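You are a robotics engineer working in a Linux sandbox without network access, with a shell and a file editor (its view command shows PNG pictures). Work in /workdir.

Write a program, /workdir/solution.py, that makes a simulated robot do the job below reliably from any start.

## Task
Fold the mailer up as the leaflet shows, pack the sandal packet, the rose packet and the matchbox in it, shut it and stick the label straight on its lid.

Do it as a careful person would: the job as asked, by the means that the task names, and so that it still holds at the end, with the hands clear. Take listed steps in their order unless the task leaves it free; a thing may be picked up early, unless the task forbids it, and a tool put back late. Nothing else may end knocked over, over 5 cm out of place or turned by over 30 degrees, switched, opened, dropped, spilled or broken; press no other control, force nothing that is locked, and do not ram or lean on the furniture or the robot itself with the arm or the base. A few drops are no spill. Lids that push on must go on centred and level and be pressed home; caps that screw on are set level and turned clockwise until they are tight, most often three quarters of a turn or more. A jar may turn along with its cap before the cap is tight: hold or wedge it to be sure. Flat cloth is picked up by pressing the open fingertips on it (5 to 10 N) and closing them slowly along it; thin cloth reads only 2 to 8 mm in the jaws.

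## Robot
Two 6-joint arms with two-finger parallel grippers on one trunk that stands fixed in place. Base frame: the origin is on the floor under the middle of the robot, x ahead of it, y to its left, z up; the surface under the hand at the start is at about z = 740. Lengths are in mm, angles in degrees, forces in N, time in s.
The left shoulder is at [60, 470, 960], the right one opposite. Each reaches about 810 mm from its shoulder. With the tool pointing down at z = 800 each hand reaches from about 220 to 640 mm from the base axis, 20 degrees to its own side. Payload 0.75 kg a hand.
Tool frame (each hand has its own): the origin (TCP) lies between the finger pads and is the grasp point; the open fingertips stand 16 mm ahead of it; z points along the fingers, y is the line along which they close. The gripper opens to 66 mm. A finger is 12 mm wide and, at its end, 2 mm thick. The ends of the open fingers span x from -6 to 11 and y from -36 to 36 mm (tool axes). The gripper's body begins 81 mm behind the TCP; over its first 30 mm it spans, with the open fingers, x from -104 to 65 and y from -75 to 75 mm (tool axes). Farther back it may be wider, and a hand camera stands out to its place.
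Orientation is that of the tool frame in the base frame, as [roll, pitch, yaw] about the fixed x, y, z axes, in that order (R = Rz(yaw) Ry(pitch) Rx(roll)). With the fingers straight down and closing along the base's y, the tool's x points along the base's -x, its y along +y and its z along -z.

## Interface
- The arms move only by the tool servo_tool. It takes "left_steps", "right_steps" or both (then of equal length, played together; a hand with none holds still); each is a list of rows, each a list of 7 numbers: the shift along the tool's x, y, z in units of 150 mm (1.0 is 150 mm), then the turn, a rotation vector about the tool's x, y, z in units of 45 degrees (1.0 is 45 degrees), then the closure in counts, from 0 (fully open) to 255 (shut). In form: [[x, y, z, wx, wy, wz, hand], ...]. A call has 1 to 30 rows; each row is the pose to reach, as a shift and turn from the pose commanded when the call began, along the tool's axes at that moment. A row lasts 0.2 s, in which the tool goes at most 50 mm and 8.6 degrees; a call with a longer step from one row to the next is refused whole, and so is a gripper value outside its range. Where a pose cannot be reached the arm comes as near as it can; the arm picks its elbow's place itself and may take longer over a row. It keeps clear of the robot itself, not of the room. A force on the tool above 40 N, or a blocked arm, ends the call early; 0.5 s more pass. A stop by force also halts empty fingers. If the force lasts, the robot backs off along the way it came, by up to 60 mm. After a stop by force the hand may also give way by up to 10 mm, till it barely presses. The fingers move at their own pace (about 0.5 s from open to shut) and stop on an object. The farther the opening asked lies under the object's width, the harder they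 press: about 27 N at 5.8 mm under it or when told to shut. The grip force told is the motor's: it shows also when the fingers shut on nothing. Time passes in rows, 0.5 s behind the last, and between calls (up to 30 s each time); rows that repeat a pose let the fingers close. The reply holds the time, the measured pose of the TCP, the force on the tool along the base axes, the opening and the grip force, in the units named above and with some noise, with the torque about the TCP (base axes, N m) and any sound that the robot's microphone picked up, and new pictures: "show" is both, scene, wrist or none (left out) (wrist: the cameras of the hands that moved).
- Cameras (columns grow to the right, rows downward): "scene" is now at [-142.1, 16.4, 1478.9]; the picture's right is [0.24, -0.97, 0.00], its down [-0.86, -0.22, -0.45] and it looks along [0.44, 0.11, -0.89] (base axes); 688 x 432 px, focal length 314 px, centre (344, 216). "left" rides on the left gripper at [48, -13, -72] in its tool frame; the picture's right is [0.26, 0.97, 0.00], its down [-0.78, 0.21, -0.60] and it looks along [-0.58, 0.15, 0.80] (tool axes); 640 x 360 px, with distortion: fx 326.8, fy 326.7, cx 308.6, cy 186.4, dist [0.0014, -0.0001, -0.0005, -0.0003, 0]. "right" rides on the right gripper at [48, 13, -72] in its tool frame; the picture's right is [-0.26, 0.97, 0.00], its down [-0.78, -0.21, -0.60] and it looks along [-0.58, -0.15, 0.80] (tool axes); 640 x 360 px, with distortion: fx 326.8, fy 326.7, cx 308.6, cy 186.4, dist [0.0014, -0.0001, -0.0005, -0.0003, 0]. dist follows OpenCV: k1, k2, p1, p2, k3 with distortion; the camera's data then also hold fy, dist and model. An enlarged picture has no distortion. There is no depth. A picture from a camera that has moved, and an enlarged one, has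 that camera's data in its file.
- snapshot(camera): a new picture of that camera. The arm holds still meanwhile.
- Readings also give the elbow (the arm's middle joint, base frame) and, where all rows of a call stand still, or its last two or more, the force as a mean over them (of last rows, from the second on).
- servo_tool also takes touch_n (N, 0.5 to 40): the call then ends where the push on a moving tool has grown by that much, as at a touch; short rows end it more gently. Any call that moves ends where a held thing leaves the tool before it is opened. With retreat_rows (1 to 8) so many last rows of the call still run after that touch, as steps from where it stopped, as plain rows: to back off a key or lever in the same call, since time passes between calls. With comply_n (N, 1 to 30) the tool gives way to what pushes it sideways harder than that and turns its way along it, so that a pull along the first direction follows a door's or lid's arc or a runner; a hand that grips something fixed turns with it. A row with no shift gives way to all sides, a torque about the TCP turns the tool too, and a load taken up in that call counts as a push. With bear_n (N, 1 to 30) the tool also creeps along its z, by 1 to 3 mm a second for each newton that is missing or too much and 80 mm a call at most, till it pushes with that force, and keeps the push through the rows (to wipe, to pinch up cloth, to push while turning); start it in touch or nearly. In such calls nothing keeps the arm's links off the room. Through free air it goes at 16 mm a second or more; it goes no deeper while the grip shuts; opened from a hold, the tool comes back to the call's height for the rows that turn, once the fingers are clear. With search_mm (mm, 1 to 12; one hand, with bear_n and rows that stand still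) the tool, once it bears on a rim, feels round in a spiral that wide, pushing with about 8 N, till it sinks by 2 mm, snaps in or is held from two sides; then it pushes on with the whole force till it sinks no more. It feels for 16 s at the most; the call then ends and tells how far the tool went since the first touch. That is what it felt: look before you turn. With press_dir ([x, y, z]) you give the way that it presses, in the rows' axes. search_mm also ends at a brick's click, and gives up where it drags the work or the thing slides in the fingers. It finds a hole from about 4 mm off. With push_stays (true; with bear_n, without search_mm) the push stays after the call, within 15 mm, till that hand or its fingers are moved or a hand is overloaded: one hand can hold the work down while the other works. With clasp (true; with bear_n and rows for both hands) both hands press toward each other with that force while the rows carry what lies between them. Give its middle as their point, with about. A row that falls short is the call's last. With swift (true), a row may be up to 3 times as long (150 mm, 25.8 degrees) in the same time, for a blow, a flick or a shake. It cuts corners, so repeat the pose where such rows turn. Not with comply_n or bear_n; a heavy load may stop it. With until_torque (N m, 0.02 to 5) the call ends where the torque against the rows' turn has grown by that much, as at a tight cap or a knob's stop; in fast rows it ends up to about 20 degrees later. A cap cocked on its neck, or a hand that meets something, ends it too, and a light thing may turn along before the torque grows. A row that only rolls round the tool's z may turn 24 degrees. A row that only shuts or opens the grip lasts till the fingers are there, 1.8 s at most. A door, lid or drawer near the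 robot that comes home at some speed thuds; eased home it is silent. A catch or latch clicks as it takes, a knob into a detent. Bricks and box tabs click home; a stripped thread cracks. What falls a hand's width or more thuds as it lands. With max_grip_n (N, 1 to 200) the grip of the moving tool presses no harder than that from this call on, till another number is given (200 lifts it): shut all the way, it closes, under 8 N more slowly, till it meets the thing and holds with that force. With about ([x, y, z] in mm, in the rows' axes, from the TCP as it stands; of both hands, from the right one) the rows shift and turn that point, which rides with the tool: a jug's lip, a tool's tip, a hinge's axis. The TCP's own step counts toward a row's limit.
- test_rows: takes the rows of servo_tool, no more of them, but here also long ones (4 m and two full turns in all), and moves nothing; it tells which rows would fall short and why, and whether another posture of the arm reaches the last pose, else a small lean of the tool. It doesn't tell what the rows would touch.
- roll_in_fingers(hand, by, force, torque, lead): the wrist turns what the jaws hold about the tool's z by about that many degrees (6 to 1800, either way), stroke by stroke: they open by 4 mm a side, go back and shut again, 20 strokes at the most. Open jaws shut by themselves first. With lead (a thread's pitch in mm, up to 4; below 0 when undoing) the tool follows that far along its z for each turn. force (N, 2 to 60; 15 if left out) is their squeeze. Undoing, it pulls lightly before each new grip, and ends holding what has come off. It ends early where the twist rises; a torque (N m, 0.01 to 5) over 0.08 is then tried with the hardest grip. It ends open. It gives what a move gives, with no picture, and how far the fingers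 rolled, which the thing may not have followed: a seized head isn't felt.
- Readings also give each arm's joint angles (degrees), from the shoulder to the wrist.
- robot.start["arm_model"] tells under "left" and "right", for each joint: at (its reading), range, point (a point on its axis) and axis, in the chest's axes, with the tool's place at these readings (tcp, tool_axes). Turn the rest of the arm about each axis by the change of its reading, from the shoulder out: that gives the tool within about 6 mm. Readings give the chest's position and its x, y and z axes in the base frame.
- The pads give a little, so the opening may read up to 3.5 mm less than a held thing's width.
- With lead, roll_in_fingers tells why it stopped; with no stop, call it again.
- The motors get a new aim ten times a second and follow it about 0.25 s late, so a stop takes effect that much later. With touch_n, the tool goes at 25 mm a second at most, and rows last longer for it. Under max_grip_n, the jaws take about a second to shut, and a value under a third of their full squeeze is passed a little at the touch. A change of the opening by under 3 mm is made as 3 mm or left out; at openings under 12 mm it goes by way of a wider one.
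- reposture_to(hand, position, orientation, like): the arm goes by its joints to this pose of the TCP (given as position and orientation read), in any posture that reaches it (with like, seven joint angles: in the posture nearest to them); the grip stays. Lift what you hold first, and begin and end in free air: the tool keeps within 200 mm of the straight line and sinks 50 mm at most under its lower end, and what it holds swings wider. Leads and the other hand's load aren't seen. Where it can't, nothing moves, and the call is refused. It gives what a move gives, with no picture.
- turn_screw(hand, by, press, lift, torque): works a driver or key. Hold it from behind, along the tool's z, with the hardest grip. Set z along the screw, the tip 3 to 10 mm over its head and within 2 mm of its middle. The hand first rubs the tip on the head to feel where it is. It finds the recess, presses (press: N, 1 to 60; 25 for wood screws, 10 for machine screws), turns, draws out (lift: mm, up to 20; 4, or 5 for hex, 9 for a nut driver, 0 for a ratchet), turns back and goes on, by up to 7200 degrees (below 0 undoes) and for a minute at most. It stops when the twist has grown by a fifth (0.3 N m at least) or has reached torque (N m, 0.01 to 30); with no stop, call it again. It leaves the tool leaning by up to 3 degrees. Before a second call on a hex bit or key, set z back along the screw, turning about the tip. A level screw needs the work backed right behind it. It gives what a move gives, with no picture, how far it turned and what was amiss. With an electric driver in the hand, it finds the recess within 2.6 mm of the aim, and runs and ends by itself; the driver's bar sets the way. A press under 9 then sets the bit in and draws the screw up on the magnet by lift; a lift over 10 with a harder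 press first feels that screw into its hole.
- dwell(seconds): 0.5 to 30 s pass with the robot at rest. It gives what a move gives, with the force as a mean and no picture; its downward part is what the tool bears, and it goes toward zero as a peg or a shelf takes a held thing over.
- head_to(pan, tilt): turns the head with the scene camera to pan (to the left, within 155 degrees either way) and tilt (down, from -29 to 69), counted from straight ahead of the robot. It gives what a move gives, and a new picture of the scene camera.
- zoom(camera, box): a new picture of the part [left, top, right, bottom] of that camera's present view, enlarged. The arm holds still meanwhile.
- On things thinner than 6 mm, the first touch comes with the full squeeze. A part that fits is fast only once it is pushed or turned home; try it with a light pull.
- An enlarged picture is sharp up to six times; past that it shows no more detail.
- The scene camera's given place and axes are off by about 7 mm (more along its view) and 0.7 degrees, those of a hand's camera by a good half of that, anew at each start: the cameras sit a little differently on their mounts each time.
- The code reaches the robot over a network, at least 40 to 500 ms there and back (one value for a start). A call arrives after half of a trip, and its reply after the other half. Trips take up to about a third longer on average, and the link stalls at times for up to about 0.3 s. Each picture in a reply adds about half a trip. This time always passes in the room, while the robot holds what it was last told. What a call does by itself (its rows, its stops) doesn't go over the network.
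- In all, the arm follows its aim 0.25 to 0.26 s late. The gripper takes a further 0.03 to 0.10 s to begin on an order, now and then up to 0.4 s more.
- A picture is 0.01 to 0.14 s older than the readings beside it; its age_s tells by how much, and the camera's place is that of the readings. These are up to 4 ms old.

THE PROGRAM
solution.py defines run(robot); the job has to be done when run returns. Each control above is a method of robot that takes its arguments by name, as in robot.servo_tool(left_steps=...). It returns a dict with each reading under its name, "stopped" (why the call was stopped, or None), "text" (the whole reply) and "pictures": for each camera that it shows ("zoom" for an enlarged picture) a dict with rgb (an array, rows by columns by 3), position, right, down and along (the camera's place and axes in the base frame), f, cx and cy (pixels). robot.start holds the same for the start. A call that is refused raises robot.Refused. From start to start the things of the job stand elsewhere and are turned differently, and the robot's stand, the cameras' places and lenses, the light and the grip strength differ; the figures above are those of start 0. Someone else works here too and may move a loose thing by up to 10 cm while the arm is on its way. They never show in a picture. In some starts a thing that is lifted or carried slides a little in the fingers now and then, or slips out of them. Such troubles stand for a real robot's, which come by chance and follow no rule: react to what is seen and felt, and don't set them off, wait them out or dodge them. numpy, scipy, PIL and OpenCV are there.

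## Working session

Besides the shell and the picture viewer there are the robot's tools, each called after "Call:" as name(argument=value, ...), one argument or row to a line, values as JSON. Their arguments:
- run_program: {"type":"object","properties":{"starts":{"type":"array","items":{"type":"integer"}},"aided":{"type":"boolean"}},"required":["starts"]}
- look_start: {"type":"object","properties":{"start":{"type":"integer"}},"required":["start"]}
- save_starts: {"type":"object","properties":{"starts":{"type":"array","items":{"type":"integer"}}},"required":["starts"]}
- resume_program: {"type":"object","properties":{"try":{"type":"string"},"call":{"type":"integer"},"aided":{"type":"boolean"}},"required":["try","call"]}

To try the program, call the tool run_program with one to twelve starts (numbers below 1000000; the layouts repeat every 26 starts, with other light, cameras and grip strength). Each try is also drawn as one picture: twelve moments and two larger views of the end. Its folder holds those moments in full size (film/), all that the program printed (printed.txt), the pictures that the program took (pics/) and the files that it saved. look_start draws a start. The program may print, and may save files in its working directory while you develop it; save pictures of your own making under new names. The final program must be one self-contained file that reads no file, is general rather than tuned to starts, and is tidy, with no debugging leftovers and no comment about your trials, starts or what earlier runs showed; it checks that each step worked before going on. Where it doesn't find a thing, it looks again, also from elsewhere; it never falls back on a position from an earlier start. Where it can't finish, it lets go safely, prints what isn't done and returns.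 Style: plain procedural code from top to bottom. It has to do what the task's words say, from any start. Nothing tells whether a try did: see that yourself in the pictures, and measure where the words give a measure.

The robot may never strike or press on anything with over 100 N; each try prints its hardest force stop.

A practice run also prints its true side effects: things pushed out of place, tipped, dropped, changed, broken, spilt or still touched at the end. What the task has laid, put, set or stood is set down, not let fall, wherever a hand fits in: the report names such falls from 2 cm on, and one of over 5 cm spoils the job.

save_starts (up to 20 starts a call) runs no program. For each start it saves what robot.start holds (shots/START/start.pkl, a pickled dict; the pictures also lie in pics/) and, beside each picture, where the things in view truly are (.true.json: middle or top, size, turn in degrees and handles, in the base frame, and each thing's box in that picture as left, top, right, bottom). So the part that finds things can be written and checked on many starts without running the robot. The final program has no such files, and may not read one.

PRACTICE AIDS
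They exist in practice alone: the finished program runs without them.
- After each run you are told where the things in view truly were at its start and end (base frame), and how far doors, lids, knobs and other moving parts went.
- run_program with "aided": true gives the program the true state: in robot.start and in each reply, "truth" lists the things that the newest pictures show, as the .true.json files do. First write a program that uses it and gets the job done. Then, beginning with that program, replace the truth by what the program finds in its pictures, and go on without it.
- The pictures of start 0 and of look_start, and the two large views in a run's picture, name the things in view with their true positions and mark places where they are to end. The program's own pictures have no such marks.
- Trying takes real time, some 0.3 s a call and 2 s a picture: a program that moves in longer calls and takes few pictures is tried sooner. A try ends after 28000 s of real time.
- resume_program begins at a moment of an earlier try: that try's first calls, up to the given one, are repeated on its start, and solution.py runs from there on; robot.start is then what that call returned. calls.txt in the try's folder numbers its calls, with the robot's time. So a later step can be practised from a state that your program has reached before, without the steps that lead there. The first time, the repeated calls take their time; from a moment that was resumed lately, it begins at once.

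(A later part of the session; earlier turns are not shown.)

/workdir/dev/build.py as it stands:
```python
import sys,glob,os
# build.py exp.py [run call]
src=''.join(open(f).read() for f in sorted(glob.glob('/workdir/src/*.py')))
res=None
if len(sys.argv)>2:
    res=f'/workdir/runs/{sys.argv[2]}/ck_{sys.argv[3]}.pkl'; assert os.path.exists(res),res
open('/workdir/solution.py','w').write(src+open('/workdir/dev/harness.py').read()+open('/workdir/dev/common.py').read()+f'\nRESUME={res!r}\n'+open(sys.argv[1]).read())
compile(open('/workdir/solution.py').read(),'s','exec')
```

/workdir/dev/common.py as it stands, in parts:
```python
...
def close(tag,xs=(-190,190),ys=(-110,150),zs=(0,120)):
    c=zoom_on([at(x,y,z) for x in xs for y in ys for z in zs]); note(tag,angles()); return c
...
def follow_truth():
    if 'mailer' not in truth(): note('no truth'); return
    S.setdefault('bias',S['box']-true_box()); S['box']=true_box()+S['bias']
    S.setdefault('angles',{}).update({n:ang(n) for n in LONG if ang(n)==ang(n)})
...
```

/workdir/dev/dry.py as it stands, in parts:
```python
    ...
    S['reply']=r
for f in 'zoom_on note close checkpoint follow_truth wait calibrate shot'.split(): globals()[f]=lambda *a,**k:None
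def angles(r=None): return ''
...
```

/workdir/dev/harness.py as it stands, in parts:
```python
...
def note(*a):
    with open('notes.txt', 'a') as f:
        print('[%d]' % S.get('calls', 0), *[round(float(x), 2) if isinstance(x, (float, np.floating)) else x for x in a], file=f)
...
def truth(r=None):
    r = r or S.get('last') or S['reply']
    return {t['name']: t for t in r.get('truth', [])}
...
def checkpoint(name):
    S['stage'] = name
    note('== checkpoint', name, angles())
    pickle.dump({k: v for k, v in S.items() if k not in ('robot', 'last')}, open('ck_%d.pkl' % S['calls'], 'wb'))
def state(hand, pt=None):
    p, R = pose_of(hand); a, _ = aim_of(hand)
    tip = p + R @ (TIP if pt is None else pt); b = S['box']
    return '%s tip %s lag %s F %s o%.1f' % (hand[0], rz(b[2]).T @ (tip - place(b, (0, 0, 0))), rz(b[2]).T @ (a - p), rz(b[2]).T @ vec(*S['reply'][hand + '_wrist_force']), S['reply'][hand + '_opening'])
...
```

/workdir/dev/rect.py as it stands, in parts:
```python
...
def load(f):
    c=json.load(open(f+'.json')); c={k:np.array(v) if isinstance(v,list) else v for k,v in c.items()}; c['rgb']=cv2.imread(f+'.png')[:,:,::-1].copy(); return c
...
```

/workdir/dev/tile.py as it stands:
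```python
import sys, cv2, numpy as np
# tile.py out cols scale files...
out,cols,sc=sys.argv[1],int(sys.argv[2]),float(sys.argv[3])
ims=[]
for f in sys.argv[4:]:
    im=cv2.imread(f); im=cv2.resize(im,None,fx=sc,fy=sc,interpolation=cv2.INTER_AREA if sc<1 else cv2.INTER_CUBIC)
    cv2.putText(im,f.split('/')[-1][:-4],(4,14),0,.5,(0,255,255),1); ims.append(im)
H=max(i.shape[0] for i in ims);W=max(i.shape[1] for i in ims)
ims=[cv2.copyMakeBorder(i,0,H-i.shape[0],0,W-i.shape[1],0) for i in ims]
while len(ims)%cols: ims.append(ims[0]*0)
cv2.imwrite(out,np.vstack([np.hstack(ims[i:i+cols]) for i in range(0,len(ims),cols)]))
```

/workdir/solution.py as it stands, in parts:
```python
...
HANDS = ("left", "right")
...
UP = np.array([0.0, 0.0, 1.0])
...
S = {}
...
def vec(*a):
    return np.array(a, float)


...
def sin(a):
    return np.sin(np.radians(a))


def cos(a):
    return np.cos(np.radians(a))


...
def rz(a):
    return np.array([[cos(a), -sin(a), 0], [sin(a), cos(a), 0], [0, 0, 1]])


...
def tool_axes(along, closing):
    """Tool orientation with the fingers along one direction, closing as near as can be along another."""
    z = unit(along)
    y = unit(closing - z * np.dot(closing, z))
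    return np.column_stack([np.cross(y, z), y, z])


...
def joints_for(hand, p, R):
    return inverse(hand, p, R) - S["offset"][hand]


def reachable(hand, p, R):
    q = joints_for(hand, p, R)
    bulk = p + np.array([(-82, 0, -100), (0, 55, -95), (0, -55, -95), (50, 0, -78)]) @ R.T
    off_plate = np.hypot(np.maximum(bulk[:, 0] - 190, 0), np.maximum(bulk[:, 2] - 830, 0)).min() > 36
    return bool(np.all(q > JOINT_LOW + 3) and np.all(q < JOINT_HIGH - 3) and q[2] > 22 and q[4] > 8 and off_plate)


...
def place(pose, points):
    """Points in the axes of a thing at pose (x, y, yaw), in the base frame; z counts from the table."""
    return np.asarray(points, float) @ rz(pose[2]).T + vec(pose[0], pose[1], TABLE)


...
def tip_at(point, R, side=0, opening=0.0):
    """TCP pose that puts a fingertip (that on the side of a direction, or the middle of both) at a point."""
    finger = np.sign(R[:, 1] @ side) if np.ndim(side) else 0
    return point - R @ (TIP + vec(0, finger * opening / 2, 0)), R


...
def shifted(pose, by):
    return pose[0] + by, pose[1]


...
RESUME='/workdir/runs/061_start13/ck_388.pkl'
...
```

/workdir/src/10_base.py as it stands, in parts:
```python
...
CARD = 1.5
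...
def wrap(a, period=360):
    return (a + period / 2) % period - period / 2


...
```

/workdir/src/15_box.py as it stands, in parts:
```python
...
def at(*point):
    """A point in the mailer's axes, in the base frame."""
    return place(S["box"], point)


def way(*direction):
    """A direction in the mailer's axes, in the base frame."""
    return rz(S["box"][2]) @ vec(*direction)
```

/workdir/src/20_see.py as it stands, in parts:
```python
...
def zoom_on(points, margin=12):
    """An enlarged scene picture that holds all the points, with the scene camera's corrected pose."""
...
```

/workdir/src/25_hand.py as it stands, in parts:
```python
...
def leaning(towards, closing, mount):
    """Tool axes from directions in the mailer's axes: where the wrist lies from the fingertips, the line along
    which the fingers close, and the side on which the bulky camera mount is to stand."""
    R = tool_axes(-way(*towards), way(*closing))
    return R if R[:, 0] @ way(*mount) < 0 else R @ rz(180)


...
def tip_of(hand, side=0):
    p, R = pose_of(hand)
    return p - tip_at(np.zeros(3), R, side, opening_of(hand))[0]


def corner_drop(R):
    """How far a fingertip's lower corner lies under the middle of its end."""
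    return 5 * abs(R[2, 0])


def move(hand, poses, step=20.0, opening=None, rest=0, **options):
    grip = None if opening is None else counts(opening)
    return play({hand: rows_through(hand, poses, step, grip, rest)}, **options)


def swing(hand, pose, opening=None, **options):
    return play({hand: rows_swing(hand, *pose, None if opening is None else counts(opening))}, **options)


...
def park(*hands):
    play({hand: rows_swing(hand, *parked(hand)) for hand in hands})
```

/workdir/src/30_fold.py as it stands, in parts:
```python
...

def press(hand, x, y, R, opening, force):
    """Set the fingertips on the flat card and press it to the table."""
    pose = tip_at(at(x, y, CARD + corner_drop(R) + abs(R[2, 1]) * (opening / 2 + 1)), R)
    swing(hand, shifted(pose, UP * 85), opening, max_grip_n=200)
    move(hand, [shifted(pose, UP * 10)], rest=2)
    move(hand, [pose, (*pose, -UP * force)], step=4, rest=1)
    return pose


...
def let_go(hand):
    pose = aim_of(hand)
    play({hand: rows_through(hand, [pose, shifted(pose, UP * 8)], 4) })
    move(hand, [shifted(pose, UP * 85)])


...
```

View /workdir/view/a.png

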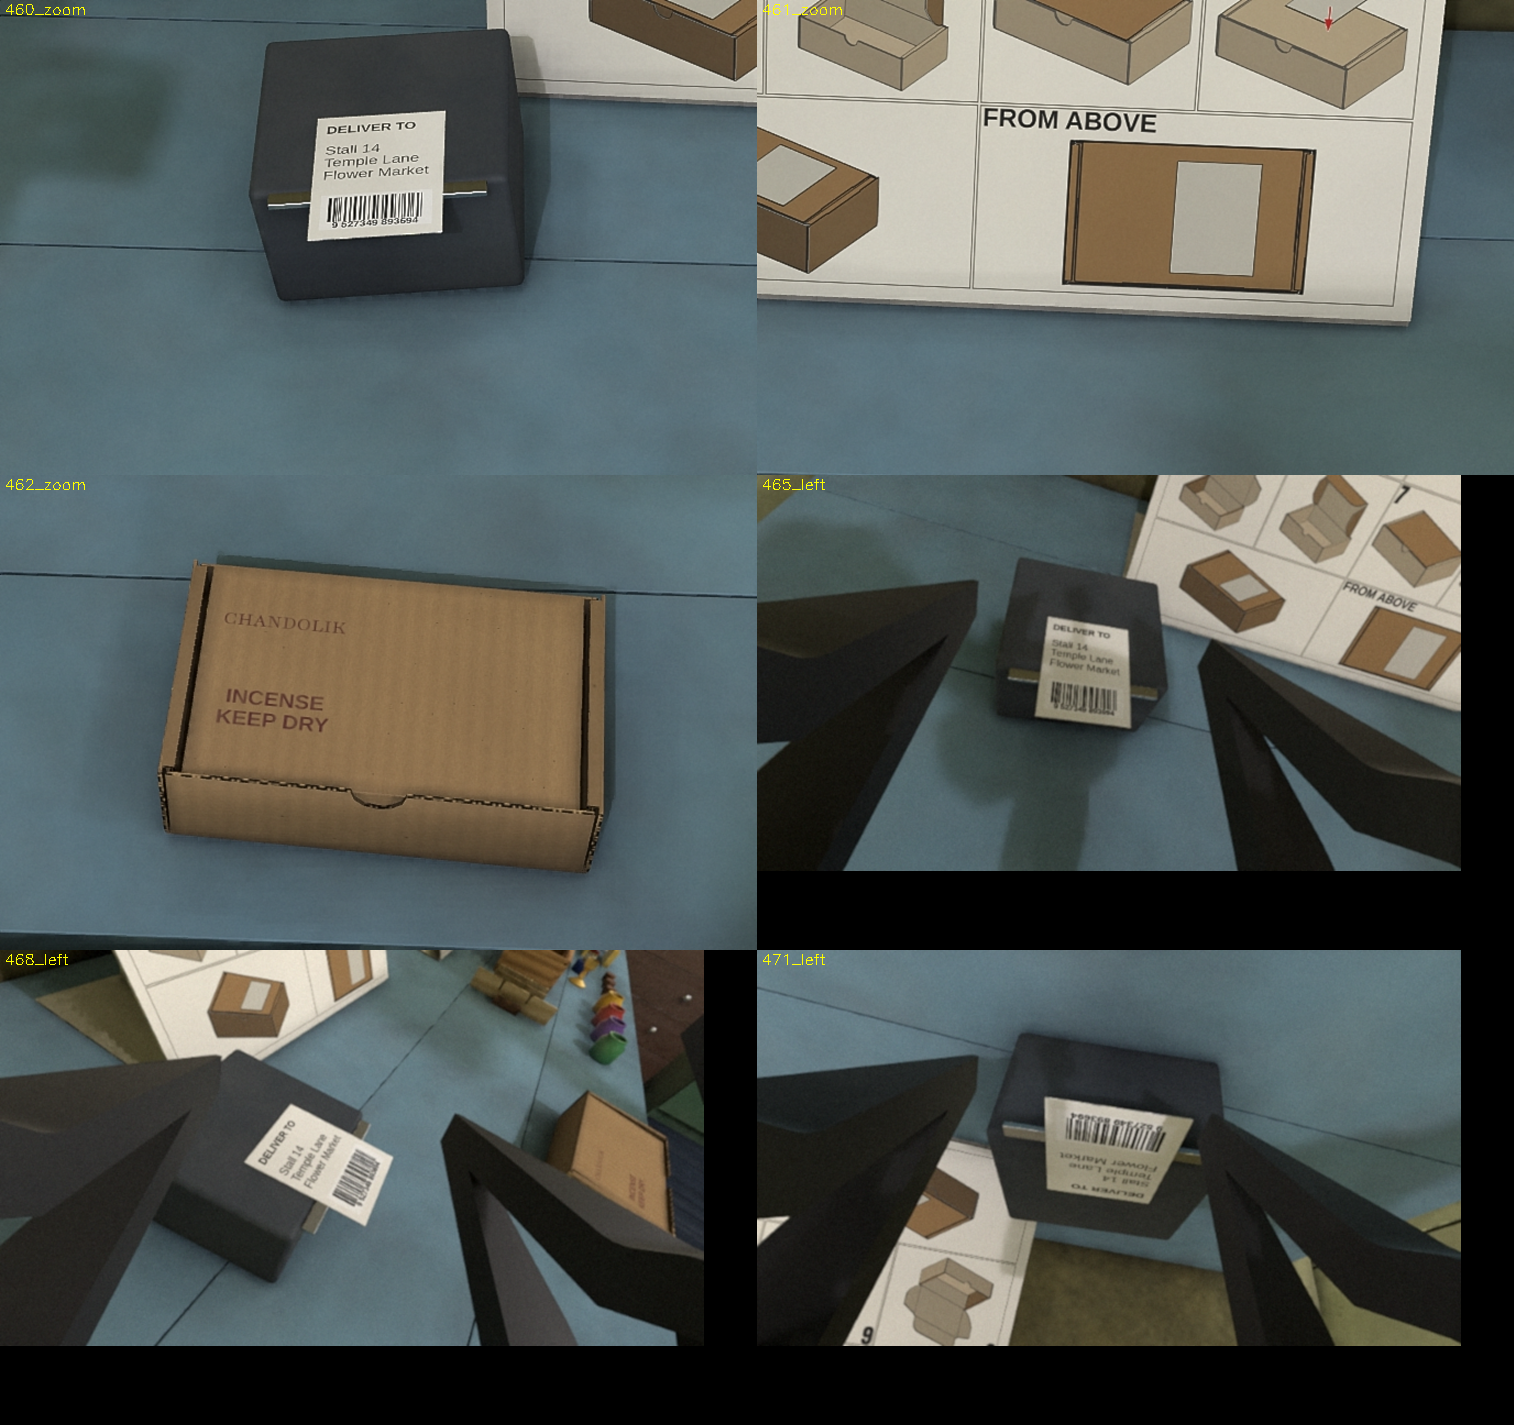

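```bash
cd /workdir && cat > /tmp/lab.py <<'E'
import pickle,json,glob
exec(open('/workdir/solution.py').read())
S.update(pickle.load(open(RESUME,'rb'))); S['offset']={h:np.zeros(6) for h in HANDS}
def grasp(pose,h,pitch,yaw,flip):
    R=rz(pose[2]+yaw)@tool_axes(vec(0,cos(pitch),-sin(pitch)),UP)@rz(180*flip)
    return tip_at(place(pose,(0,-28,h)),R)
for s in range(26):
    t=json.load(open(glob.glob(f'/workdir/shots/{s}/pics/*scene.true.json')[0])); t=t if isinstance(t,list) else t.get('things',t)
    L=[x for x in t if x['name']=='label'][0]; pose=vec(*L['centre'][:2],L['yaw']); out=[]
    for pitch in (30,40):
        o=''
        for yaw in (-45,-30,-15,0,15,30,45):
            ok=[f for f in (0,1) if all(reachable('left',*shifted(grasp(pose,75,pitch,yaw,f),d)) and joints_for('left',*shifted(grasp(pose,75,pitch,yaw,f),d))[4]>15 for d in (0*UP,UP*50,rz(pose[2])@vec(0,-35,20)))]
            o+={():'.',(0,):'0',(1,):'1',(0,1):'B'}[tuple(ok)]
        out.append(o)
    print(s,pose,out)
for box in ((380,0),(420,0),(420,60),(450,60)):
  for pitch in (30,40):
    o=''
    for yaw in (-45,-30,-15,0,15,30,45):
        pose=vec(box[0]+2,box[1]-20,-90)
        ok=[f for f in (0,1) if reachable('left',*grasp(pose,50,pitch,yaw,f))]
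        o+={():'.',(0,):'0',(1,):'1',(0,1):'B'}[tuple(ok)]
    print(box,pitch,o,joints_for('left',*grasp(pose,50,pitch,0,0)), grasp(pose,50,pitch,0,0)[1][:,0])
E
python3 /tmp/lab.py
```

```text
0 [423. 334. -70.] ['.BBBBBB', '.BBBBBB']
1 [487. 286. -90.] ['B.BBBBB', 'B.BBBBB']
2 [405. 278. -60.] ['BBBBBBB', 'BBBBBBB']
3 [ 497.  280. -115.] ['BBB.BBB', 'BBB.BBB']
4 [ 390.  281. -100.] ['BB....B', 'BBBBBBB']
5 [464. 267. -53.] ['BBBBBBB', 'BBBBBBB']
6 [451. 284. -86.] ['B.BBBBB', 'B.BBBBB']
7 [ 436.  347. -108.] ['BBB.BBB', 'BBB.BBB']
8 [392. 276. -85.] ['.....BB', '.BBBBBB']
9 [577. 327. -78.] ['B.BBBBB', 'B.BBBBB']
10 [328. 343. -84.] ['.......', '.......']
11 [460. 257. -60.] ['BBBBBBB', 'BBBBBBB']
12 [427. 208. -62.] ['BBBBBBB', 'BBBBBBB']
13 [575. 231. -82.] ['B.BBBBB', '..BBBBB']
14 [472. 377. -85.] ['BB.BBBB', 'BB.BBBB']
15 [ 476.  267. -113.] ['BBB.BBB', 'BBB.BBB']
16 [435. 296. -66.] ['BBBBBBB', 'BBBBBBB']
17 [520. 212. -70.] ['BBBBBBB', '.BBBBBB']
18 [558. 251. -70.] ['.BBBBBB', '.BBBBBB']
19 [515. 259. -92.] ['B.BBBBB', 'B.0BBBB']
20 [536. 237. -58.] ['BBBBBB.', 'BBBBBBB']
21 [ 450.  303. -121.] ['BBBB0BB', 'BBBBBBB']
22 [485. 236. -65.] ['BBBBBBB', 'BBBBBBB']
23 [432. 255. -75.] ['.BBBBBB', '.BBBBBB']
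24 [ 455.  322. -103.] ['BBBBBBB', 'BBBBBBB']
25 [436. 224. -72.] ['BBBBBBB', 'BBBBBBB']
(380, 0) 30 BBBBB.. [-77.7  53.   77.4  72.9  62.3 -32.9] [-0.  1.  0.]
(380, 0) 40 BBBBB.. [-75.3  49.9  76.7  61.6  57.4 -22.7] [-0.  1.  0.]
(420, 0) 30 BBBBB.. [-73.4  54.6  73.9  74.1  59.6 -29.7] [-0.  1.  0.]
(420, 0) 40 BBBBB.. [-71.1  51.9  72.5  61.7  55.4 -18.4] [-0.  1.  0.]
(420, 60) 30 BBBBBB. [-71.2  46.5  92.2  81.6  56.  -41. ] [-0.  1.  0.]
(420, 60) 40 BBBBBB. [-68.7  43.2  91.   69.5  49.6 -28.7] [-0.  1.  0.]
(450, 60) 30 .BBBBB. [-67.7  47.8  89.1  82.8  53.9 -38.5] [-0.  1.  0.]
(450, 60) 40 BBBBBB. [-65.3  44.8  87.4  69.5  48.  -25.2] [-0.  1.  0.]
```

```bash
cd /workdir && cat > src/60_label.py <<'E'


# ---------------------------------------------------------------- the label

LID_TOP = 49.0
FEEDER_TOP = 75.0


def slide_shut_box(goal):
    R = leaning((-0.4, -0.2, 1), (1, 0, 0), (0, 1, 0))
    p, R = tip_at(at(0, -15, LID_TOP + 3), leaning((0, -0.3, 1), (1, 0, 0), (0, 1, 0)))
    swing("left", (p + UP * 60, R), 64, max_grip_n=200)
    move("left", [(p + UP * 8, R)], rest=1)
    move("left", [(p, R), (p, R, -UP * 4)], step=4, rest=1)
    start, change = S["box"], vec(*(goal - S["box"])[:2], wrap(goal[2] - S["box"][2]))
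    move("left", [(place(start + change * t, (0, 0, 0)) + rz(change[2] * t) @ (p - at(0, 0, 0)), rz(change[2] * t) @ R, -UP * 4)
                  for t in np.linspace(0.2, 1, 5)], step=8, rest=2)
    let_go("left")
    S["box"] = goal


def label_grasp(pose, hold, height, back=0.0):
    """TCP pose that holds the label's free end by its faces. hold is (half turns, pitch, turn about the upright)."""
    flip, pitch, yaw = hold
    R = rz(pose[2] + yaw) @ tool_axes(vec(0, cos(pitch), -sin(pitch)), UP) @ rz(180 * flip)
    return tip_at(place(pose, (0, -30 - back, height)), R)


def take_label(pose, hold):
    swing("left", label_grasp(pose, hold, FEEDER_TOP + 50, 45), 30, max_grip_n=200)
    move("left", [label_grasp(pose, hold, FEEDER_TOP, 35), label_grasp(pose, hold, FEEDER_TOP)], step=8, rest=2, show='both')
    note(state("left")); label_shot()
    move("left", [label_grasp(pose, hold, FEEDER_TOP)], opening=0, rest=4, show='both')
    note(state("left"), S['reply']['left_grasp_force']); label_shot()
    for height, back in ((85, 2), (100, 2), (120, 5), (150, 15)):
        move("left", [label_grasp(pose, hold, height, back)], step=4, rest=2, show='both')
        note(state("left")); label_shot()
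E
cat >> dev/common.py <<'E'
def label_shot(r=75):
    p=tip_of('left')+vec(30,0,-20); c=zoom_on([p+vec(x,y,0) for x in (-r,r) for y in (-r,r)]); t=truth().get('label'); note('label',t and (t['centre'],t['yaw'],t['tilt'],t['size'])); return c
E
cat > dev/e27.py <<'E'
def experiment():
    slide_shut_box(vec(410,20,-90)); park('left'); close('slid'); follow_truth(); note(S['box']); checkpoint('slid')
    take_label(vec(575,231,-82),(1,35,0)); checkpoint('label')
E
sed -i "s/^for f in 'zoom_on note/for f in 'label_shot zoom_on note/" dev/dry.py; python3 dev/build.py dev/e27.py 061_start13 388 && python3 dev/dry.py
```

```text
take_label:1133<experiment:4 left feeder -14.1 bar
take_label:1133<experiment:4 left feeder2 -3.6 bar
take_label:1135<experiment:4 left feeder -14.1 bar
take_label:1135<experiment:4 left feeder2 -3.6 bar
take_label:1138<experiment:4 left feeder -10.8 bar
take_label:1138<experiment:4 left feeder2 -1.9 bar
dry run done
```

Call:
resume_program(
  try="061_start13",
  call=388,
  aided=true,
)

```text
start 13: the program ran to its end; ended at 985 s after 22 calls; force stops 0; side effects: order label is still touched; picture: runs/063_start13/film.png
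truly, at the start (base frame, mm): mailer middle [345.0, -61.0, 741.0], turned -97.0 degrees; sandal packet middle [479.0, -261.0, 751.0], turned 126.0 degrees; mailer inside top [349.0, -62.0, 742.0], turned -97.0 degrees; rose packet middle [578.0, -277.0, 751.0], turned -85.0 degrees; matchbox middle [311.0, -288.0, 748.0], turned -100.0 degrees; label middle [575.0, 231.0, 815.0], turned -82.0 degrees; mailer right inner wall middle [326.0, -222.0, 741.0], turned to 0.0 degrees (shut 90.0, open 0.0); mailer right wall top middle [329.0, -197.0, 741.0], turned to -0.0 degrees (shut 90.0, open 0.0); mailer right outer wall middle [332.0, -170.0, 741.0], turned to -0.0 degrees (shut 90.0, open 0.0); mailer right back ear middle [405.0, -174.0, 741.0], turned to 0.0 degrees (shut 90.0, open 0.0); green pot middle [330.0, -360.0, 762.0], turned -90.0 degrees; mailer right front ear middle [260.0, -157.0, 741.0], turned to -0.0 degrees (shut 90.0, open 0.0); mailer right lid wing middle [483.0, -173.0, 741.0], turned to 0.0 degrees (shut 90.0, open 0.0); mailer back wall middle [419.0, -70.0, 741.0], turned to -0.0 degrees (shut 90.0, open 0.0); mailer front wall middle [271.0, -52.0, 741.0], turned to 0.0 degrees (shut 90.0, open 0.0); mailer left front ear middle [284.0, 52.0, 741.0], turned to -0.0 degrees (shut 90.0, open 0.0)
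truly, at the end (base frame, mm): label middle [551.0, 228.0, 865.0], turned -83.0 degrees; label feeder middle [617.0, 236.0, 777.0], turned -82.0 degrees; mailer left wall top middle [405.0, 94.0, 789.0], turned to 86.8 degrees (shut 90.0, open 0.0); mailer left inner wall middle [405.0, 91.0, 766.0], turned to 92.3 degrees (shut 90.0, open 0.0); mailer lid middle [396.0, 10.0, 787.0], turned to 91.5 degrees (shut 90.0, open 0.0); purple pot middle [330.0, -436.0, 762.0], turned -90.0 degrees; mailer front wall middle [345.0, 16.0, 765.0], turned to 89.3 degrees (shut 90.0, open 0.0); green pot middle [330.0, -360.0, 762.0], turned -90.0 degrees; red pot middle [330.0, -512.0, 762.0], turned -90.0 degrees; mailer right wall top middle [386.0, -73.0, 789.0], turned to 87.2 degrees (shut 90.0, open 0.0); yellow pot middle [330.0, -588.0, 762.0], turned -90.0 degrees; mailer right outer wall middle [386.0, -75.0, 765.0], turned to 89.4 degrees (shut 90.0, open 0.0); short divider middle [515.0, -431.0, 761.0], turned 0.0 degrees; short divider middle [515.0, -395.0, 761.0], turned 0.0 degrees; mailer leaflet middle [803.0, -5.0, 873.0], turned -91.0 degrees; long divider middle [515.0, -359.0, 761.0], turned 0.0 degrees
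truly, parts that move: mailer right inner wall turns from 90 (shut) to 0 (open) degrees: 0 at the start, 0 to 91.9 on the way, 91.9 at the end; mailer right wall top turns from 90 (shut) to 0 (open) degrees: -0 at the start, -0 to 87.2 on the way, 87.2 at the end; mailer right outer wall turns from 90 (shut) to 0 (open) degrees: -0 at the start, -0 to 89.4 on the way, 89.4 at the end; mailer right back ear turns from 90 (shut) to 0 (open) degrees: 0 at the start, 0 to 0 on the way, 0 at the end; mailer right front ear turns from 90 (shut) to 0 (open) degrees: -0 at the start, -0 to -0 on the way, -0 at the end; mailer right lid wing turns from 90 (shut) to 0 (open) degrees: 0 at the start, 0 to 90.2 on the way, 90.2 at the end; mailer back wall turns from 90 (shut) to 0 (open) degrees: -0 at the start, -0 to 91.3 on the way, 90.9 at the end; mailer front wall turns from 90 (shut) to 0 (open) degrees: 0 at the start, 0 to 89.3 on the way, 89.3 at the end
```

```bash
cd /workdir && R=$(ls -d runs/* | tail -1); cut -c1-150 $R/notes.txt; python3 dev/tile.py view/a.png 4 0.58 $(ls $R/pics/*_zoom.png | tail -6) $(ls $R/pics/*_left.png | tail -6)
```

```text
[396] slid [396, 10, 741] y-96 t0 oL=89 tL=87 tR=87 iL=92 wL=89
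[396] [402.9  13.1 -95.8]
[396] == checkpoint slid [396, 10, 741] y-96 t0 oL=89 tL=87 tR=87 iL=92 wL=89
[399] l tip [-225.2  118.1   74.4] lag [-1.7  1.8  0.5] F [-5.  -6.   3.6] o29.8
[400] label ([575.0, 231.0, 815.0], -82.0, 0, [60.0, 80.0, 0.0])
[401] l tip [-225.2  118.    73.9] lag [-1.7  1.9  1. ] F [-4.7 -8.9  5.2] o2.6 24.6
[402] label ([575.0, 230.0, 815.0], -82.0, 0, [60.0, 80.0, 0.0])
[403] l tip [-225.6  118.1   87. ] lag [-0.9 -0.1 -2.1] F [ 3.7  7.5 -2.5] o0.3
[404] label ([574.0, 231.0, 822.0], -82.0, 0, [60.0, 80.0, 0.0])
[405] l tip [-225.2  115.1   97.7] lag [-1.3  2.8  2.2] F [ 6.1  7.6 -8.2] o0.3
[406] label ([570.0, 230.0, 827.0], -82.0, 16, [60.0, 80.0, 0.0])
[407] l tip [-224.9  112.2  117.7] lag [-0.9  2.8  2.2] F [ 5.1  8.  -5.9] o0.3
[408] label ([564.0, 230.0, 837.0], -82.0, 33, [60.0, 80.0, 0.0])
[409] l tip [-223.   102.5  149.1] lag [-0.3  2.9  0.8] F [ 5.8  8.  -4.9] o0.3
[410] label ([551.0, 228.0, 865.0], -83.0, 41, [60.0, 80.0, 0.0])
[410] == checkpoint label F=89 oR=89 tL=87 tR=87 iL=92 lid=92
```

View /workdir/view/a.png

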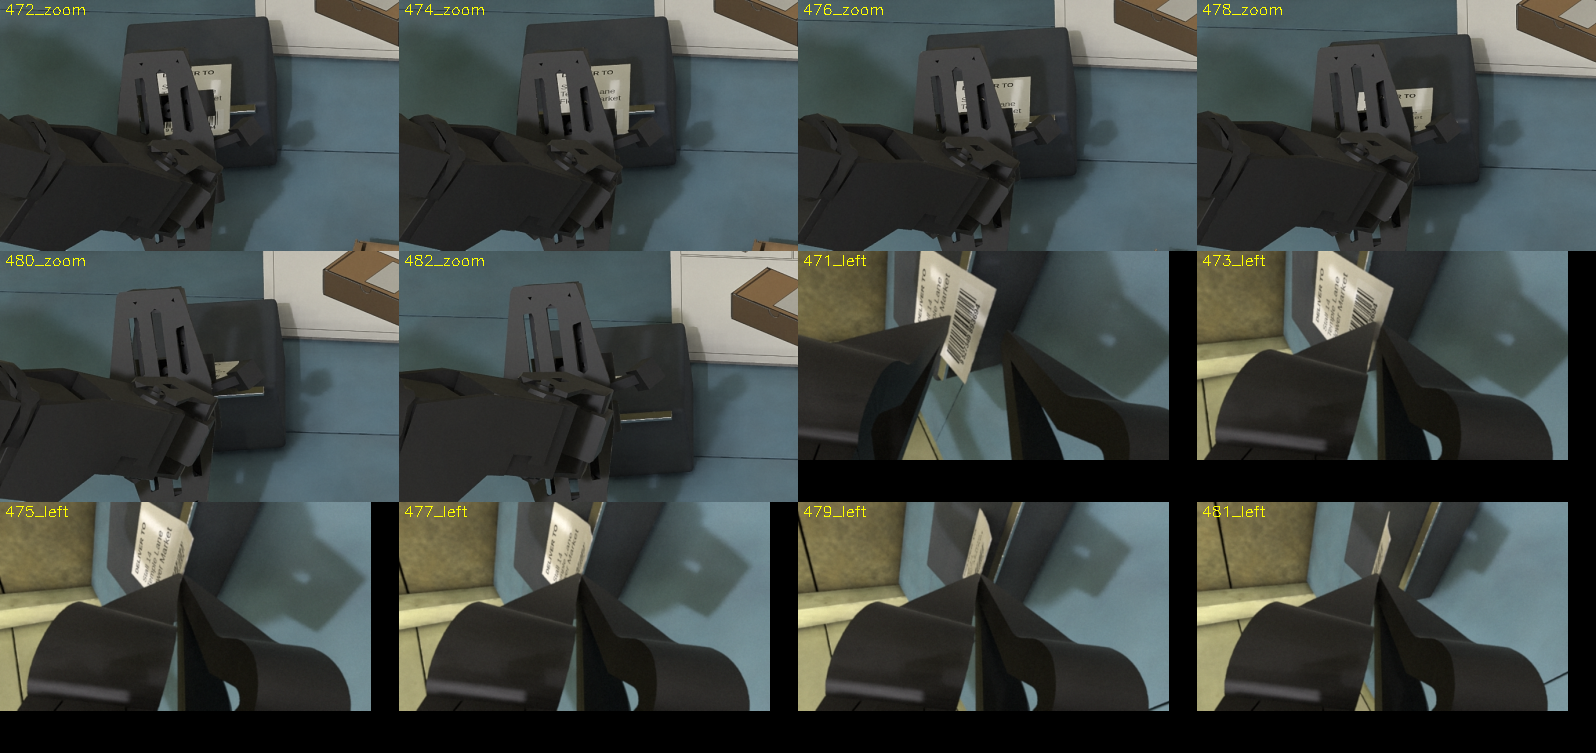

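```bash
cd /workdir
cat >> src/60_label.py <<'E'


def lay_label(hold):
    spot = vec(*at(20, 0, 0)[:2], S["box"][2])

    def pose(slope, lift=0.0):
        return label_grasp(spot, hold, LID_TOP + 70 * sin(slope) + lift, 70 * (cos(slope) - 1))

    swing("left", pose(41, 40))
    move("left", [pose(41, 8)], step=8, rest=2, show='both')
    note(state("left")); label_shot()
    for slope in (41, 30, 20, 10, 3):
        move("left", [pose(slope)], step=3, rest=2, show='both')
        note(state("left")); label_shot()
    R = pose(3)[1]
    move("left", [shifted(pose(3), R[:, 1] * np.sign(R[2, 1]) * 5)], opening=10, rest=3, show='both')
    note(state("left")); label_shot()
    for back in (8, 16, 30):
        move("left", [shifted(pose(3), R[:, 1] * np.sign(R[2, 1]) * 5 + way(0, -back, 1))], step=3, rest=1, show='both')
        note(state("left")); label_shot()
    let_go("left")
E
cat > dev/e28.py <<'E'
def experiment():
    lay_label((1,35,0)); park('left'); close('label',xs=(-90,90),ys=(-55,55),zs=(0,50)); note(truth().get('label')); follow_truth(); checkpoint('laid')
E
python3 dev/build.py dev/e28.py 063_start13 410 && python3 dev/dry.py
```

```text
lay_label:1158<experiment:3 left plate -1.7 bar
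let_go:671<lay_label:1160<experiment:3 left plate -1.7 bar
dry run done
```

Call:
resume_program(
  try="063_start13",
  call=410,
  aided=true,
)

```text
start 13: the program ran to its end; ended at 1019 s after 26 calls; force stops 0; side effects: none; picture: runs/064_start13/film.png
truly, at the start (base frame, mm): mailer middle [345.0, -61.0, 741.0], turned -97.0 degrees; sandal packet middle [479.0, -261.0, 751.0], turned 126.0 degrees; mailer inside top [349.0, -62.0, 742.0], turned -97.0 degrees; rose packet middle [578.0, -277.0, 751.0], turned -85.0 degrees; matchbox middle [311.0, -288.0, 748.0], turned -100.0 degrees; label middle [575.0, 231.0, 815.0], turned -82.0 degrees; mailer right inner wall middle [326.0, -222.0, 741.0], turned to 0.0 degrees (shut 90.0, open 0.0); mailer right wall top middle [329.0, -197.0, 741.0], turned to -0.0 degrees (shut 90.0, open 0.0); mailer right outer wall middle [332.0, -170.0, 741.0], turned to -0.0 degrees (shut 90.0, open 0.0); mailer right back ear middle [405.0, -174.0, 741.0], turned to 0.0 degrees (shut 90.0, open 0.0); green pot middle [330.0, -360.0, 762.0], turned -90.0 degrees; mailer right front ear middle [260.0, -157.0, 741.0], turned to -0.0 degrees (shut 90.0, open 0.0); mailer right lid wing middle [483.0, -173.0, 741.0], turned to 0.0 degrees (shut 90.0, open 0.0); mailer back wall middle [419.0, -70.0, 741.0], turned to -0.0 degrees (shut 90.0, open 0.0); mailer front wall middle [271.0, -52.0, 741.0], turned to 0.0 degrees (shut 90.0, open 0.0); mailer left front ear middle [284.0, 52.0, 741.0], turned to -0.0 degrees (shut 90.0, open 0.0)
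truly, at the end (base frame, mm): mailer middle [324.0, 24.0, 741.0], turned -132.0 degrees; sandal packet middle [357.0, 60.0, 753.0], turned -136.0 degrees; rose packet middle [298.0, -23.0, 753.0], turned -123.0 degrees; matchbox middle [326.0, 18.0, 750.0], turned -130.0 degrees; label middle [330.0, 0.0, 820.0], turned -131.0 degrees; purple pot middle [330.0, -436.0, 762.0], turned -90.0 degrees; green pot middle [330.0, -360.0, 762.0], turned -90.0 degrees; red pot middle [330.0, -512.0, 762.0], turned -90.0 degrees; yellow pot middle [330.0, -588.0, 762.0], turned -90.0 degrees; short divider middle [515.0, -431.0, 761.0], turned 0.0 degrees; short divider middle [515.0, -395.0, 761.0], turned 0.0 degrees; long divider middle [515.0, -359.0, 761.0], turned 0.0 degrees; gift box middle [515.0, -590.0, 777.0], turned -90.0 degrees; mailer tuck flap middle [295.0, 50.0, 846.0], turned to 78.4 degrees (shut 90.0, open 0.0); mailer left front ear middle [358.0, 106.0, 764.0], turned to 89.4 degrees (shut 90.0, open 0.0); mailer left wall top middle [380.0, 86.0, 789.0], turned to 86.8 degrees (shut 90.0, open 0.0)
truly, parts that move: mailer right inner wall turns from 90 (shut) to 0 (open) degrees: 0 at the start, 0 to 91.9 on the way, 91.9 at the end; mailer right wall top turns from 90 (shut) to 0 (open) degrees: -0 at the start, -0 to 87.2 on the way, 87.2 at the end; mailer right outer wall turns from 90 (shut) to 0 (open) degrees: -0 at the start, -0 to 89.5 on the way, 89.5 at the end; mailer right back ear turns from 90 (shut) to 0 (open) degrees: 0 at the start, 0 to 0 on the way, 0 at the end; mailer right front ear turns from 90 (shut) to 0 (open) degrees: -0 at the start, -0 to 89.4 on the way, 89.4 at the end; mailer right lid wing turns from 90 (shut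) to 0 (open) degrees: 0 at the start, 0 to 90.2 on the way, 90.2 at the end; mailer back wall turns from 90 (shut) to 0 (open) degrees: -0 at the start, -0 to 90.9 on the way, 90.4 at the end; mailer front wall turns from 90 (shut) to 0 (open) degrees: 0 at the start, 0 to 89.4 on the way, 89.4 at the end
```

```bash
cd /workdir && R=$(ls -d runs/* | tail -1); cut -c1-170 $R/notes.txt; python3 dev/tile.py view/a.png 4 0.58 $(ls $R/pics/*_left.png | tail -10) $(ls $R/pics/*_zoom.png | tail -2)
```

```text
[412] l tip [ 19.4 -13.9 102.6] lag [0.6 1.1 0.3] F [ 2.2 -0.4  3.3] o0.3
[413] label ([410.0, -5.0, 819.0], -96.0, 40, [60.0, 80.0, 0.0])
[414] l tip [ 18.6 -14.6  94.1] lag [1.3 1.8 0.8] F [-1.8 -0.2  4.1] o0.3
[415] label ([411.0, -4.0, 813.0], -96.0, 35, [60.0, 80.0, 0.0])
[416] l tip [ 19.3 -21.4  84.8] lag [ 0.7  0.8 -0.8] F [-0.  -0.8  2.3] o0.3
[417] label ([407.0, -4.0, 808.0], -96.0, 26, [60.0, 80.0, 0.0])
[418] l tip [ 20.1 -26.1  73.6] lag [-0.1  0.4 -0.6] F [1.6 0.1 3.4] o0.3
[419] label ([404.0, -5.0, 803.0], -96.0, 16, [60.0, 80.0, 0.0])
[420] l tip [ 20.1 -28.7  61.2] lag [ 0.  -0.3 -0. ] F [3.7 0.1 1.9] o0.3
[421] label ([402.0, -5.0, 795.0], -96.0, 3, [60.0, 80.0, 0.0])
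[422] l tip [ 20.7 -30.7  55.7] lag [-0.6  0.8 -3. ] F [-6.9 -3.5  6.1] o0.8
[423] label ([401.0, -5.0, 792.0], -96.0, 3, [60.0, 80.0, 0.0])
[424] l tip [ 21.9 -27.1  56.7] lag [-1.7  0.   0. ] F [-0.  -1.5 -4.6] o10.9
[425] label ([403.0, -6.0, 792.0], -95.0, 1, [60.0, 80.0, 0.0])
[426] l tip [ 18.4 -34.7  55.6] lag [ 1.6 -0.4  2.1] F [11.1  4.7 -6.8] o10.7
[427] label ([396.0, -4.0, 791.0], -98.0, 1, [60.0, 80.0, 0.0])
[428] l tip [ 18.1 -42.4  56.5] lag [ 1.9 -0.7  1.2] F [10.   4.5 -7.4] o10.7
[429] label ([388.0, -4.0, 792.0], -101.0, 1, [60.0, 80.0, 0.0])
[430] l tip [ 17.5 -56.   57. ] lag [ 2.5 -1.1  0.7] F [ 9.5  4.4 -6.5] o10.7
[431] label ([375.0, -6.0, 793.0], -105.0, 1, [60.0, 80.0, 0.0])
[436] label [324, 24, 741] y-132 t0 eLF=89 tL=87 tuck=78
[436] {'name': 'label', 'centre': [330.0, 0.0, 820.0], 'size': [60.0, 80.0, 0.0], 'yaw': -131.0, 'tilt': 43, 'foot_top_z': [792.0, 848.0]}
[436] == checkpoint laid [324, 24, 741] y-132 t0 eLF=89 tL=87 tuck=78
```

View /workdir/view/a.png

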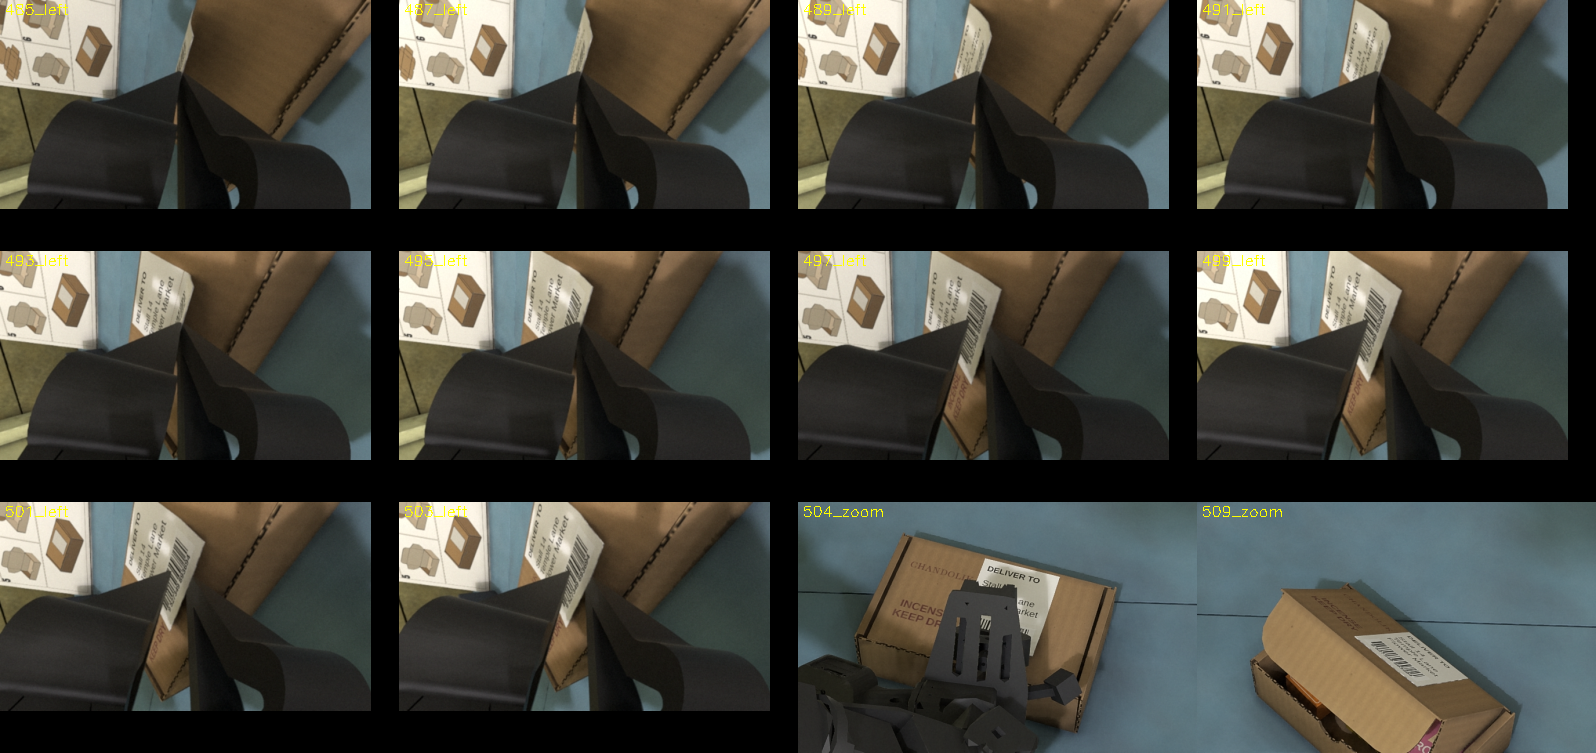

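```bash
cd /workdir && python3 - <<'E'
s=open('/workdir/src/60_label.py').read()
s=s[:s.index("    R = pose(3)[1]")]
s=s.replace("for slope in (41, 30, 20, 10, 3):","for slope in (41, 20, 5):")
s+='''    presser = leaning((0.75, 0.15, 1), (0, 1, 0), (1, 0, 0))
    press("right", 20, 14, presser, 24, 9, LID_TOP)
    note(state("right")); label_shot()
    R = pose(5)[1]
    ajar = shifted(pose(5), R[:, 1] * np.sign(R[2, 1]) * 4)
    move("left", [ajar], opening=10, rest=3, show='both')
    for back in (8, 16, 30):
        move("left", [shifted(ajar, way(0, -back, 0))], step=3, rest=1, show='both')
        note(state("left")); label_shot()
    move("left", [shifted(ajar, way(0, -30, 60))], show='both')
    park("left"); label_shot()
    let_go("right")
    park("right"); close('label',xs=(-90,90),ys=(-55,55),zs=(0,50)); note(truth().get('label'))
    for x in (0, 20, 40):
        for y in (18, -18):
            pose = tip_at(at(x, y, LID_TOP + corner_drop(presser)), presser)
            swing("right", shifted(pose, UP * 15), 24)
            move("right", [pose, (*pose, -UP * 6), pose, shifted(pose, UP * 15)], step=5)
    let_go("right")
'''
open('/workdir/src/60_label.py','w').write(s)
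s=open('/workdir/src/30_fold.py').read()
s=s.replace('def press(hand, x, y, R, opening, force):','def press(hand, x, y, R, opening, force, height=CARD):').replace('at(x, y, CARD + corner_drop(R) + abs','at(x, y, height + corner_drop(R) + abs')
open('/workdir/src/30_fold.py','w').write(s)
E
sed -i "s/park('left'); close/park('right'); close/" dev/e28.py; python3 dev/build.py dev/e28.py 063_start13 410 && python3 dev/dry.py
```

```text
lay_label:1161<experiment:3 left plate -2.1 bar
dry run done
```

Call:
resume_program(
  try="063_start13",
  call=410,
  aided=true,
)

```text
start 13: the program ran to its end; ended at 1062 s after 44 calls; force stops 0; side effects: none; picture: runs/065_start13/film.png
truly, at the start (base frame, mm): mailer middle [345.0, -61.0, 741.0], turned -97.0 degrees; sandal packet middle [479.0, -261.0, 751.0], turned 126.0 degrees; mailer inside top [349.0, -62.0, 742.0], turned -97.0 degrees; rose packet middle [578.0, -277.0, 751.0], turned -85.0 degrees; matchbox middle [311.0, -288.0, 748.0], turned -100.0 degrees; label middle [575.0, 231.0, 815.0], turned -82.0 degrees; mailer right inner wall middle [326.0, -222.0, 741.0], turned to 0.0 degrees (shut 90.0, open 0.0); mailer right wall top middle [329.0, -197.0, 741.0], turned to -0.0 degrees (shut 90.0, open 0.0); mailer right outer wall middle [332.0, -170.0, 741.0], turned to -0.0 degrees (shut 90.0, open 0.0); mailer right back ear middle [405.0, -174.0, 741.0], turned to 0.0 degrees (shut 90.0, open 0.0); green pot middle [330.0, -360.0, 762.0], turned -90.0 degrees; mailer right front ear middle [260.0, -157.0, 741.0], turned to -0.0 degrees (shut 90.0, open 0.0); mailer right lid wing middle [483.0, -173.0, 741.0], turned to 0.0 degrees (shut 90.0, open 0.0); mailer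 back wall middle [419.0, -70.0, 741.0], turned to -0.0 degrees (shut 90.0, open 0.0); mailer front wall middle [271.0, -52.0, 741.0], turned to 0.0 degrees (shut 90.0, open 0.0); mailer left front ear middle [284.0, 52.0, 741.0], turned to -0.0 degrees (shut 90.0, open 0.0)
truly, at the end (base frame, mm): mailer middle [398.0, 13.0, 741.0], turned -96.0 degrees; label middle [403.0, -1.0, 789.0], turned -96.0 degrees; purple pot middle [330.0, -436.0, 762.0], turned -90.0 degrees; green pot middle [330.0, -360.0, 762.0], turned -90.0 degrees; red pot middle [330.0, -512.0, 762.0], turned -90.0 degrees; yellow pot middle [330.0, -588.0, 762.0], turned -90.0 degrees; short divider middle [515.0, -431.0, 761.0], turned 0.0 degrees; short divider middle [515.0, -395.0, 761.0], turned 0.0 degrees; long divider middle [515.0, -359.0, 761.0], turned 0.0 degrees; gift box middle [515.0, -590.0, 777.0], turned -90.0 degrees; mailer left wall top middle [407.0, 96.0, 789.0], turned to 86.8 degrees (shut 90.0, open 0.0); brass burner middle [395.0, -710.0, 768.0], turned -90.0 degrees; mailer left front ear middle [378.0, 99.0, 764.0], turned to 89.4 degrees (shut 90.0, open 0.0); mailer left outer wall middle [407.0, 98.0, 765.0], turned to 89.4 degrees (shut 90.0, open 0.0); mailer left lid wing middle [405.0, 90.0, 769.0], turned to 88.7 degrees (shut 90.0, open 0.0); mailer left inner wall middle [407.0, 93.0, 766.0], turned to 92.3 degrees (shut 90.0, open 0.0)
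truly, parts that move: mailer right inner wall turns from 90 (shut) to 0 (open) degrees: 0 at the start, 0 to 91.9 on the way, 91.9 at the end; mailer right wall top turns from 90 (shut) to 0 (open) degrees: -0 at the start, -0 to 87.2 on the way, 87.2 at the end; mailer right outer wall turns from 90 (shut) to 0 (open) degrees: -0 at the start, -0 to 89.4 on the way, 89.4 at the end; mailer right back ear turns from 90 (shut) to 0 (open) degrees: 0 at the start, 0 to 0 on the way, 0 at the end; mailer right front ear turns from 90 (shut) to 0 (open) degrees: -0 at the start, -0 to 89.4 on the way, 89.4 at the end; mailer right lid wing turns from 90 (shut) to 0 (open) degrees: 0 at the start, 0 to 90.2 on the way, 90.2 at the end; mailer back wall turns from 90 (shut) to 0 (open) degrees: -0 at the start, -0 to 91.3 on the way, 91 at the end; mailer front wall turns from 90 (shut) to 0 (open) degrees: 0 at the start, 0 to 89.4 on the way, 89.3 at the end
```

```bash
cd /workdir && R=$(ls -d runs/* | tail -1); cut -c1-170 $R/notes.txt | tail -16; python3 dev/tile.py view/a.png 4 0.58 $(ls $R/pics/*_left.png | tail -5) $(ls $R/pics/*_zoom.png | tail -3)
```

```text
[418] l tip [ 20.1 -28.   60.2] lag [ 0.  -1.7 -5. ] F [ 0.1 -1.1  6.2] o0.3
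[419] label ([403.0, -5.0, 795.0], -96.0, 2, [60.0, 80.0, 0.0])
[422] r tip [21.3 14.1 53.6] lag [-1.2 -0.  -0.4] F [-0.9  1.7 15.6] o23.7
[423] label ([402.0, -5.0, 794.0], -96.0, 2, [60.0, 80.0, 0.0])
[425] l tip [ 17.8 -35.9  57. ] lag [2.1 0.5 1.4] F [ 8.6  4.7 -7.8] o10.4
[426] label ([401.0, -5.0, 789.0], -96.0, 2, [60.0, 80.0, 0.0])
[427] l tip [ 18.4 -43.3  57.5] lag [ 1.6 -0.2  0.9] F [10.1  3.9 -7.2] o10.4
[428] label ([401.0, -5.0, 789.0], -96.0, 2, [60.0, 80.0, 0.0])
[429] l tip [ 18.3 -56.9  56.7] lag [ 1.7 -0.6  1.7] F [ 9.2  4.2 -7.9] o10.4
[430] label ([401.0, -5.0, 789.0], -96.0, 2, [60.0, 80.0, 0.0])
[434] label ([401.0, -4.0, 789.0], -96.0, 2, [60.0, 80.0, 0.0])
[438] label [396, 10, 741] y-96 t0 eLF=89 oL=89 tL=87 iL=92 wL=89
[438] {'name': 'label', 'centre': [401.0, -4.0, 789.0], 'size': [60.0, 80.0, 0.0], 'yaw': -96.0, 'tilt': 2, 'foot_top_z': [788.0, 790.0]}
[454] label [398, 13, 741] y-96 t0 eLF=89 oL=89 tL=87 iL=92 wL=89
[454] {'name': 'label', 'centre': [403.0, -1.0, 789.0], 'size': [60.0, 80.0, 0.0], 'yaw': -96.0, 'tilt': 2, 'foot_top_z': [788.0, 790.0]}
[454] == checkpoint laid [398, 13, 741] y-96 t0 eLF=89 oL=89 tL=87 iL=92 wL=89
```

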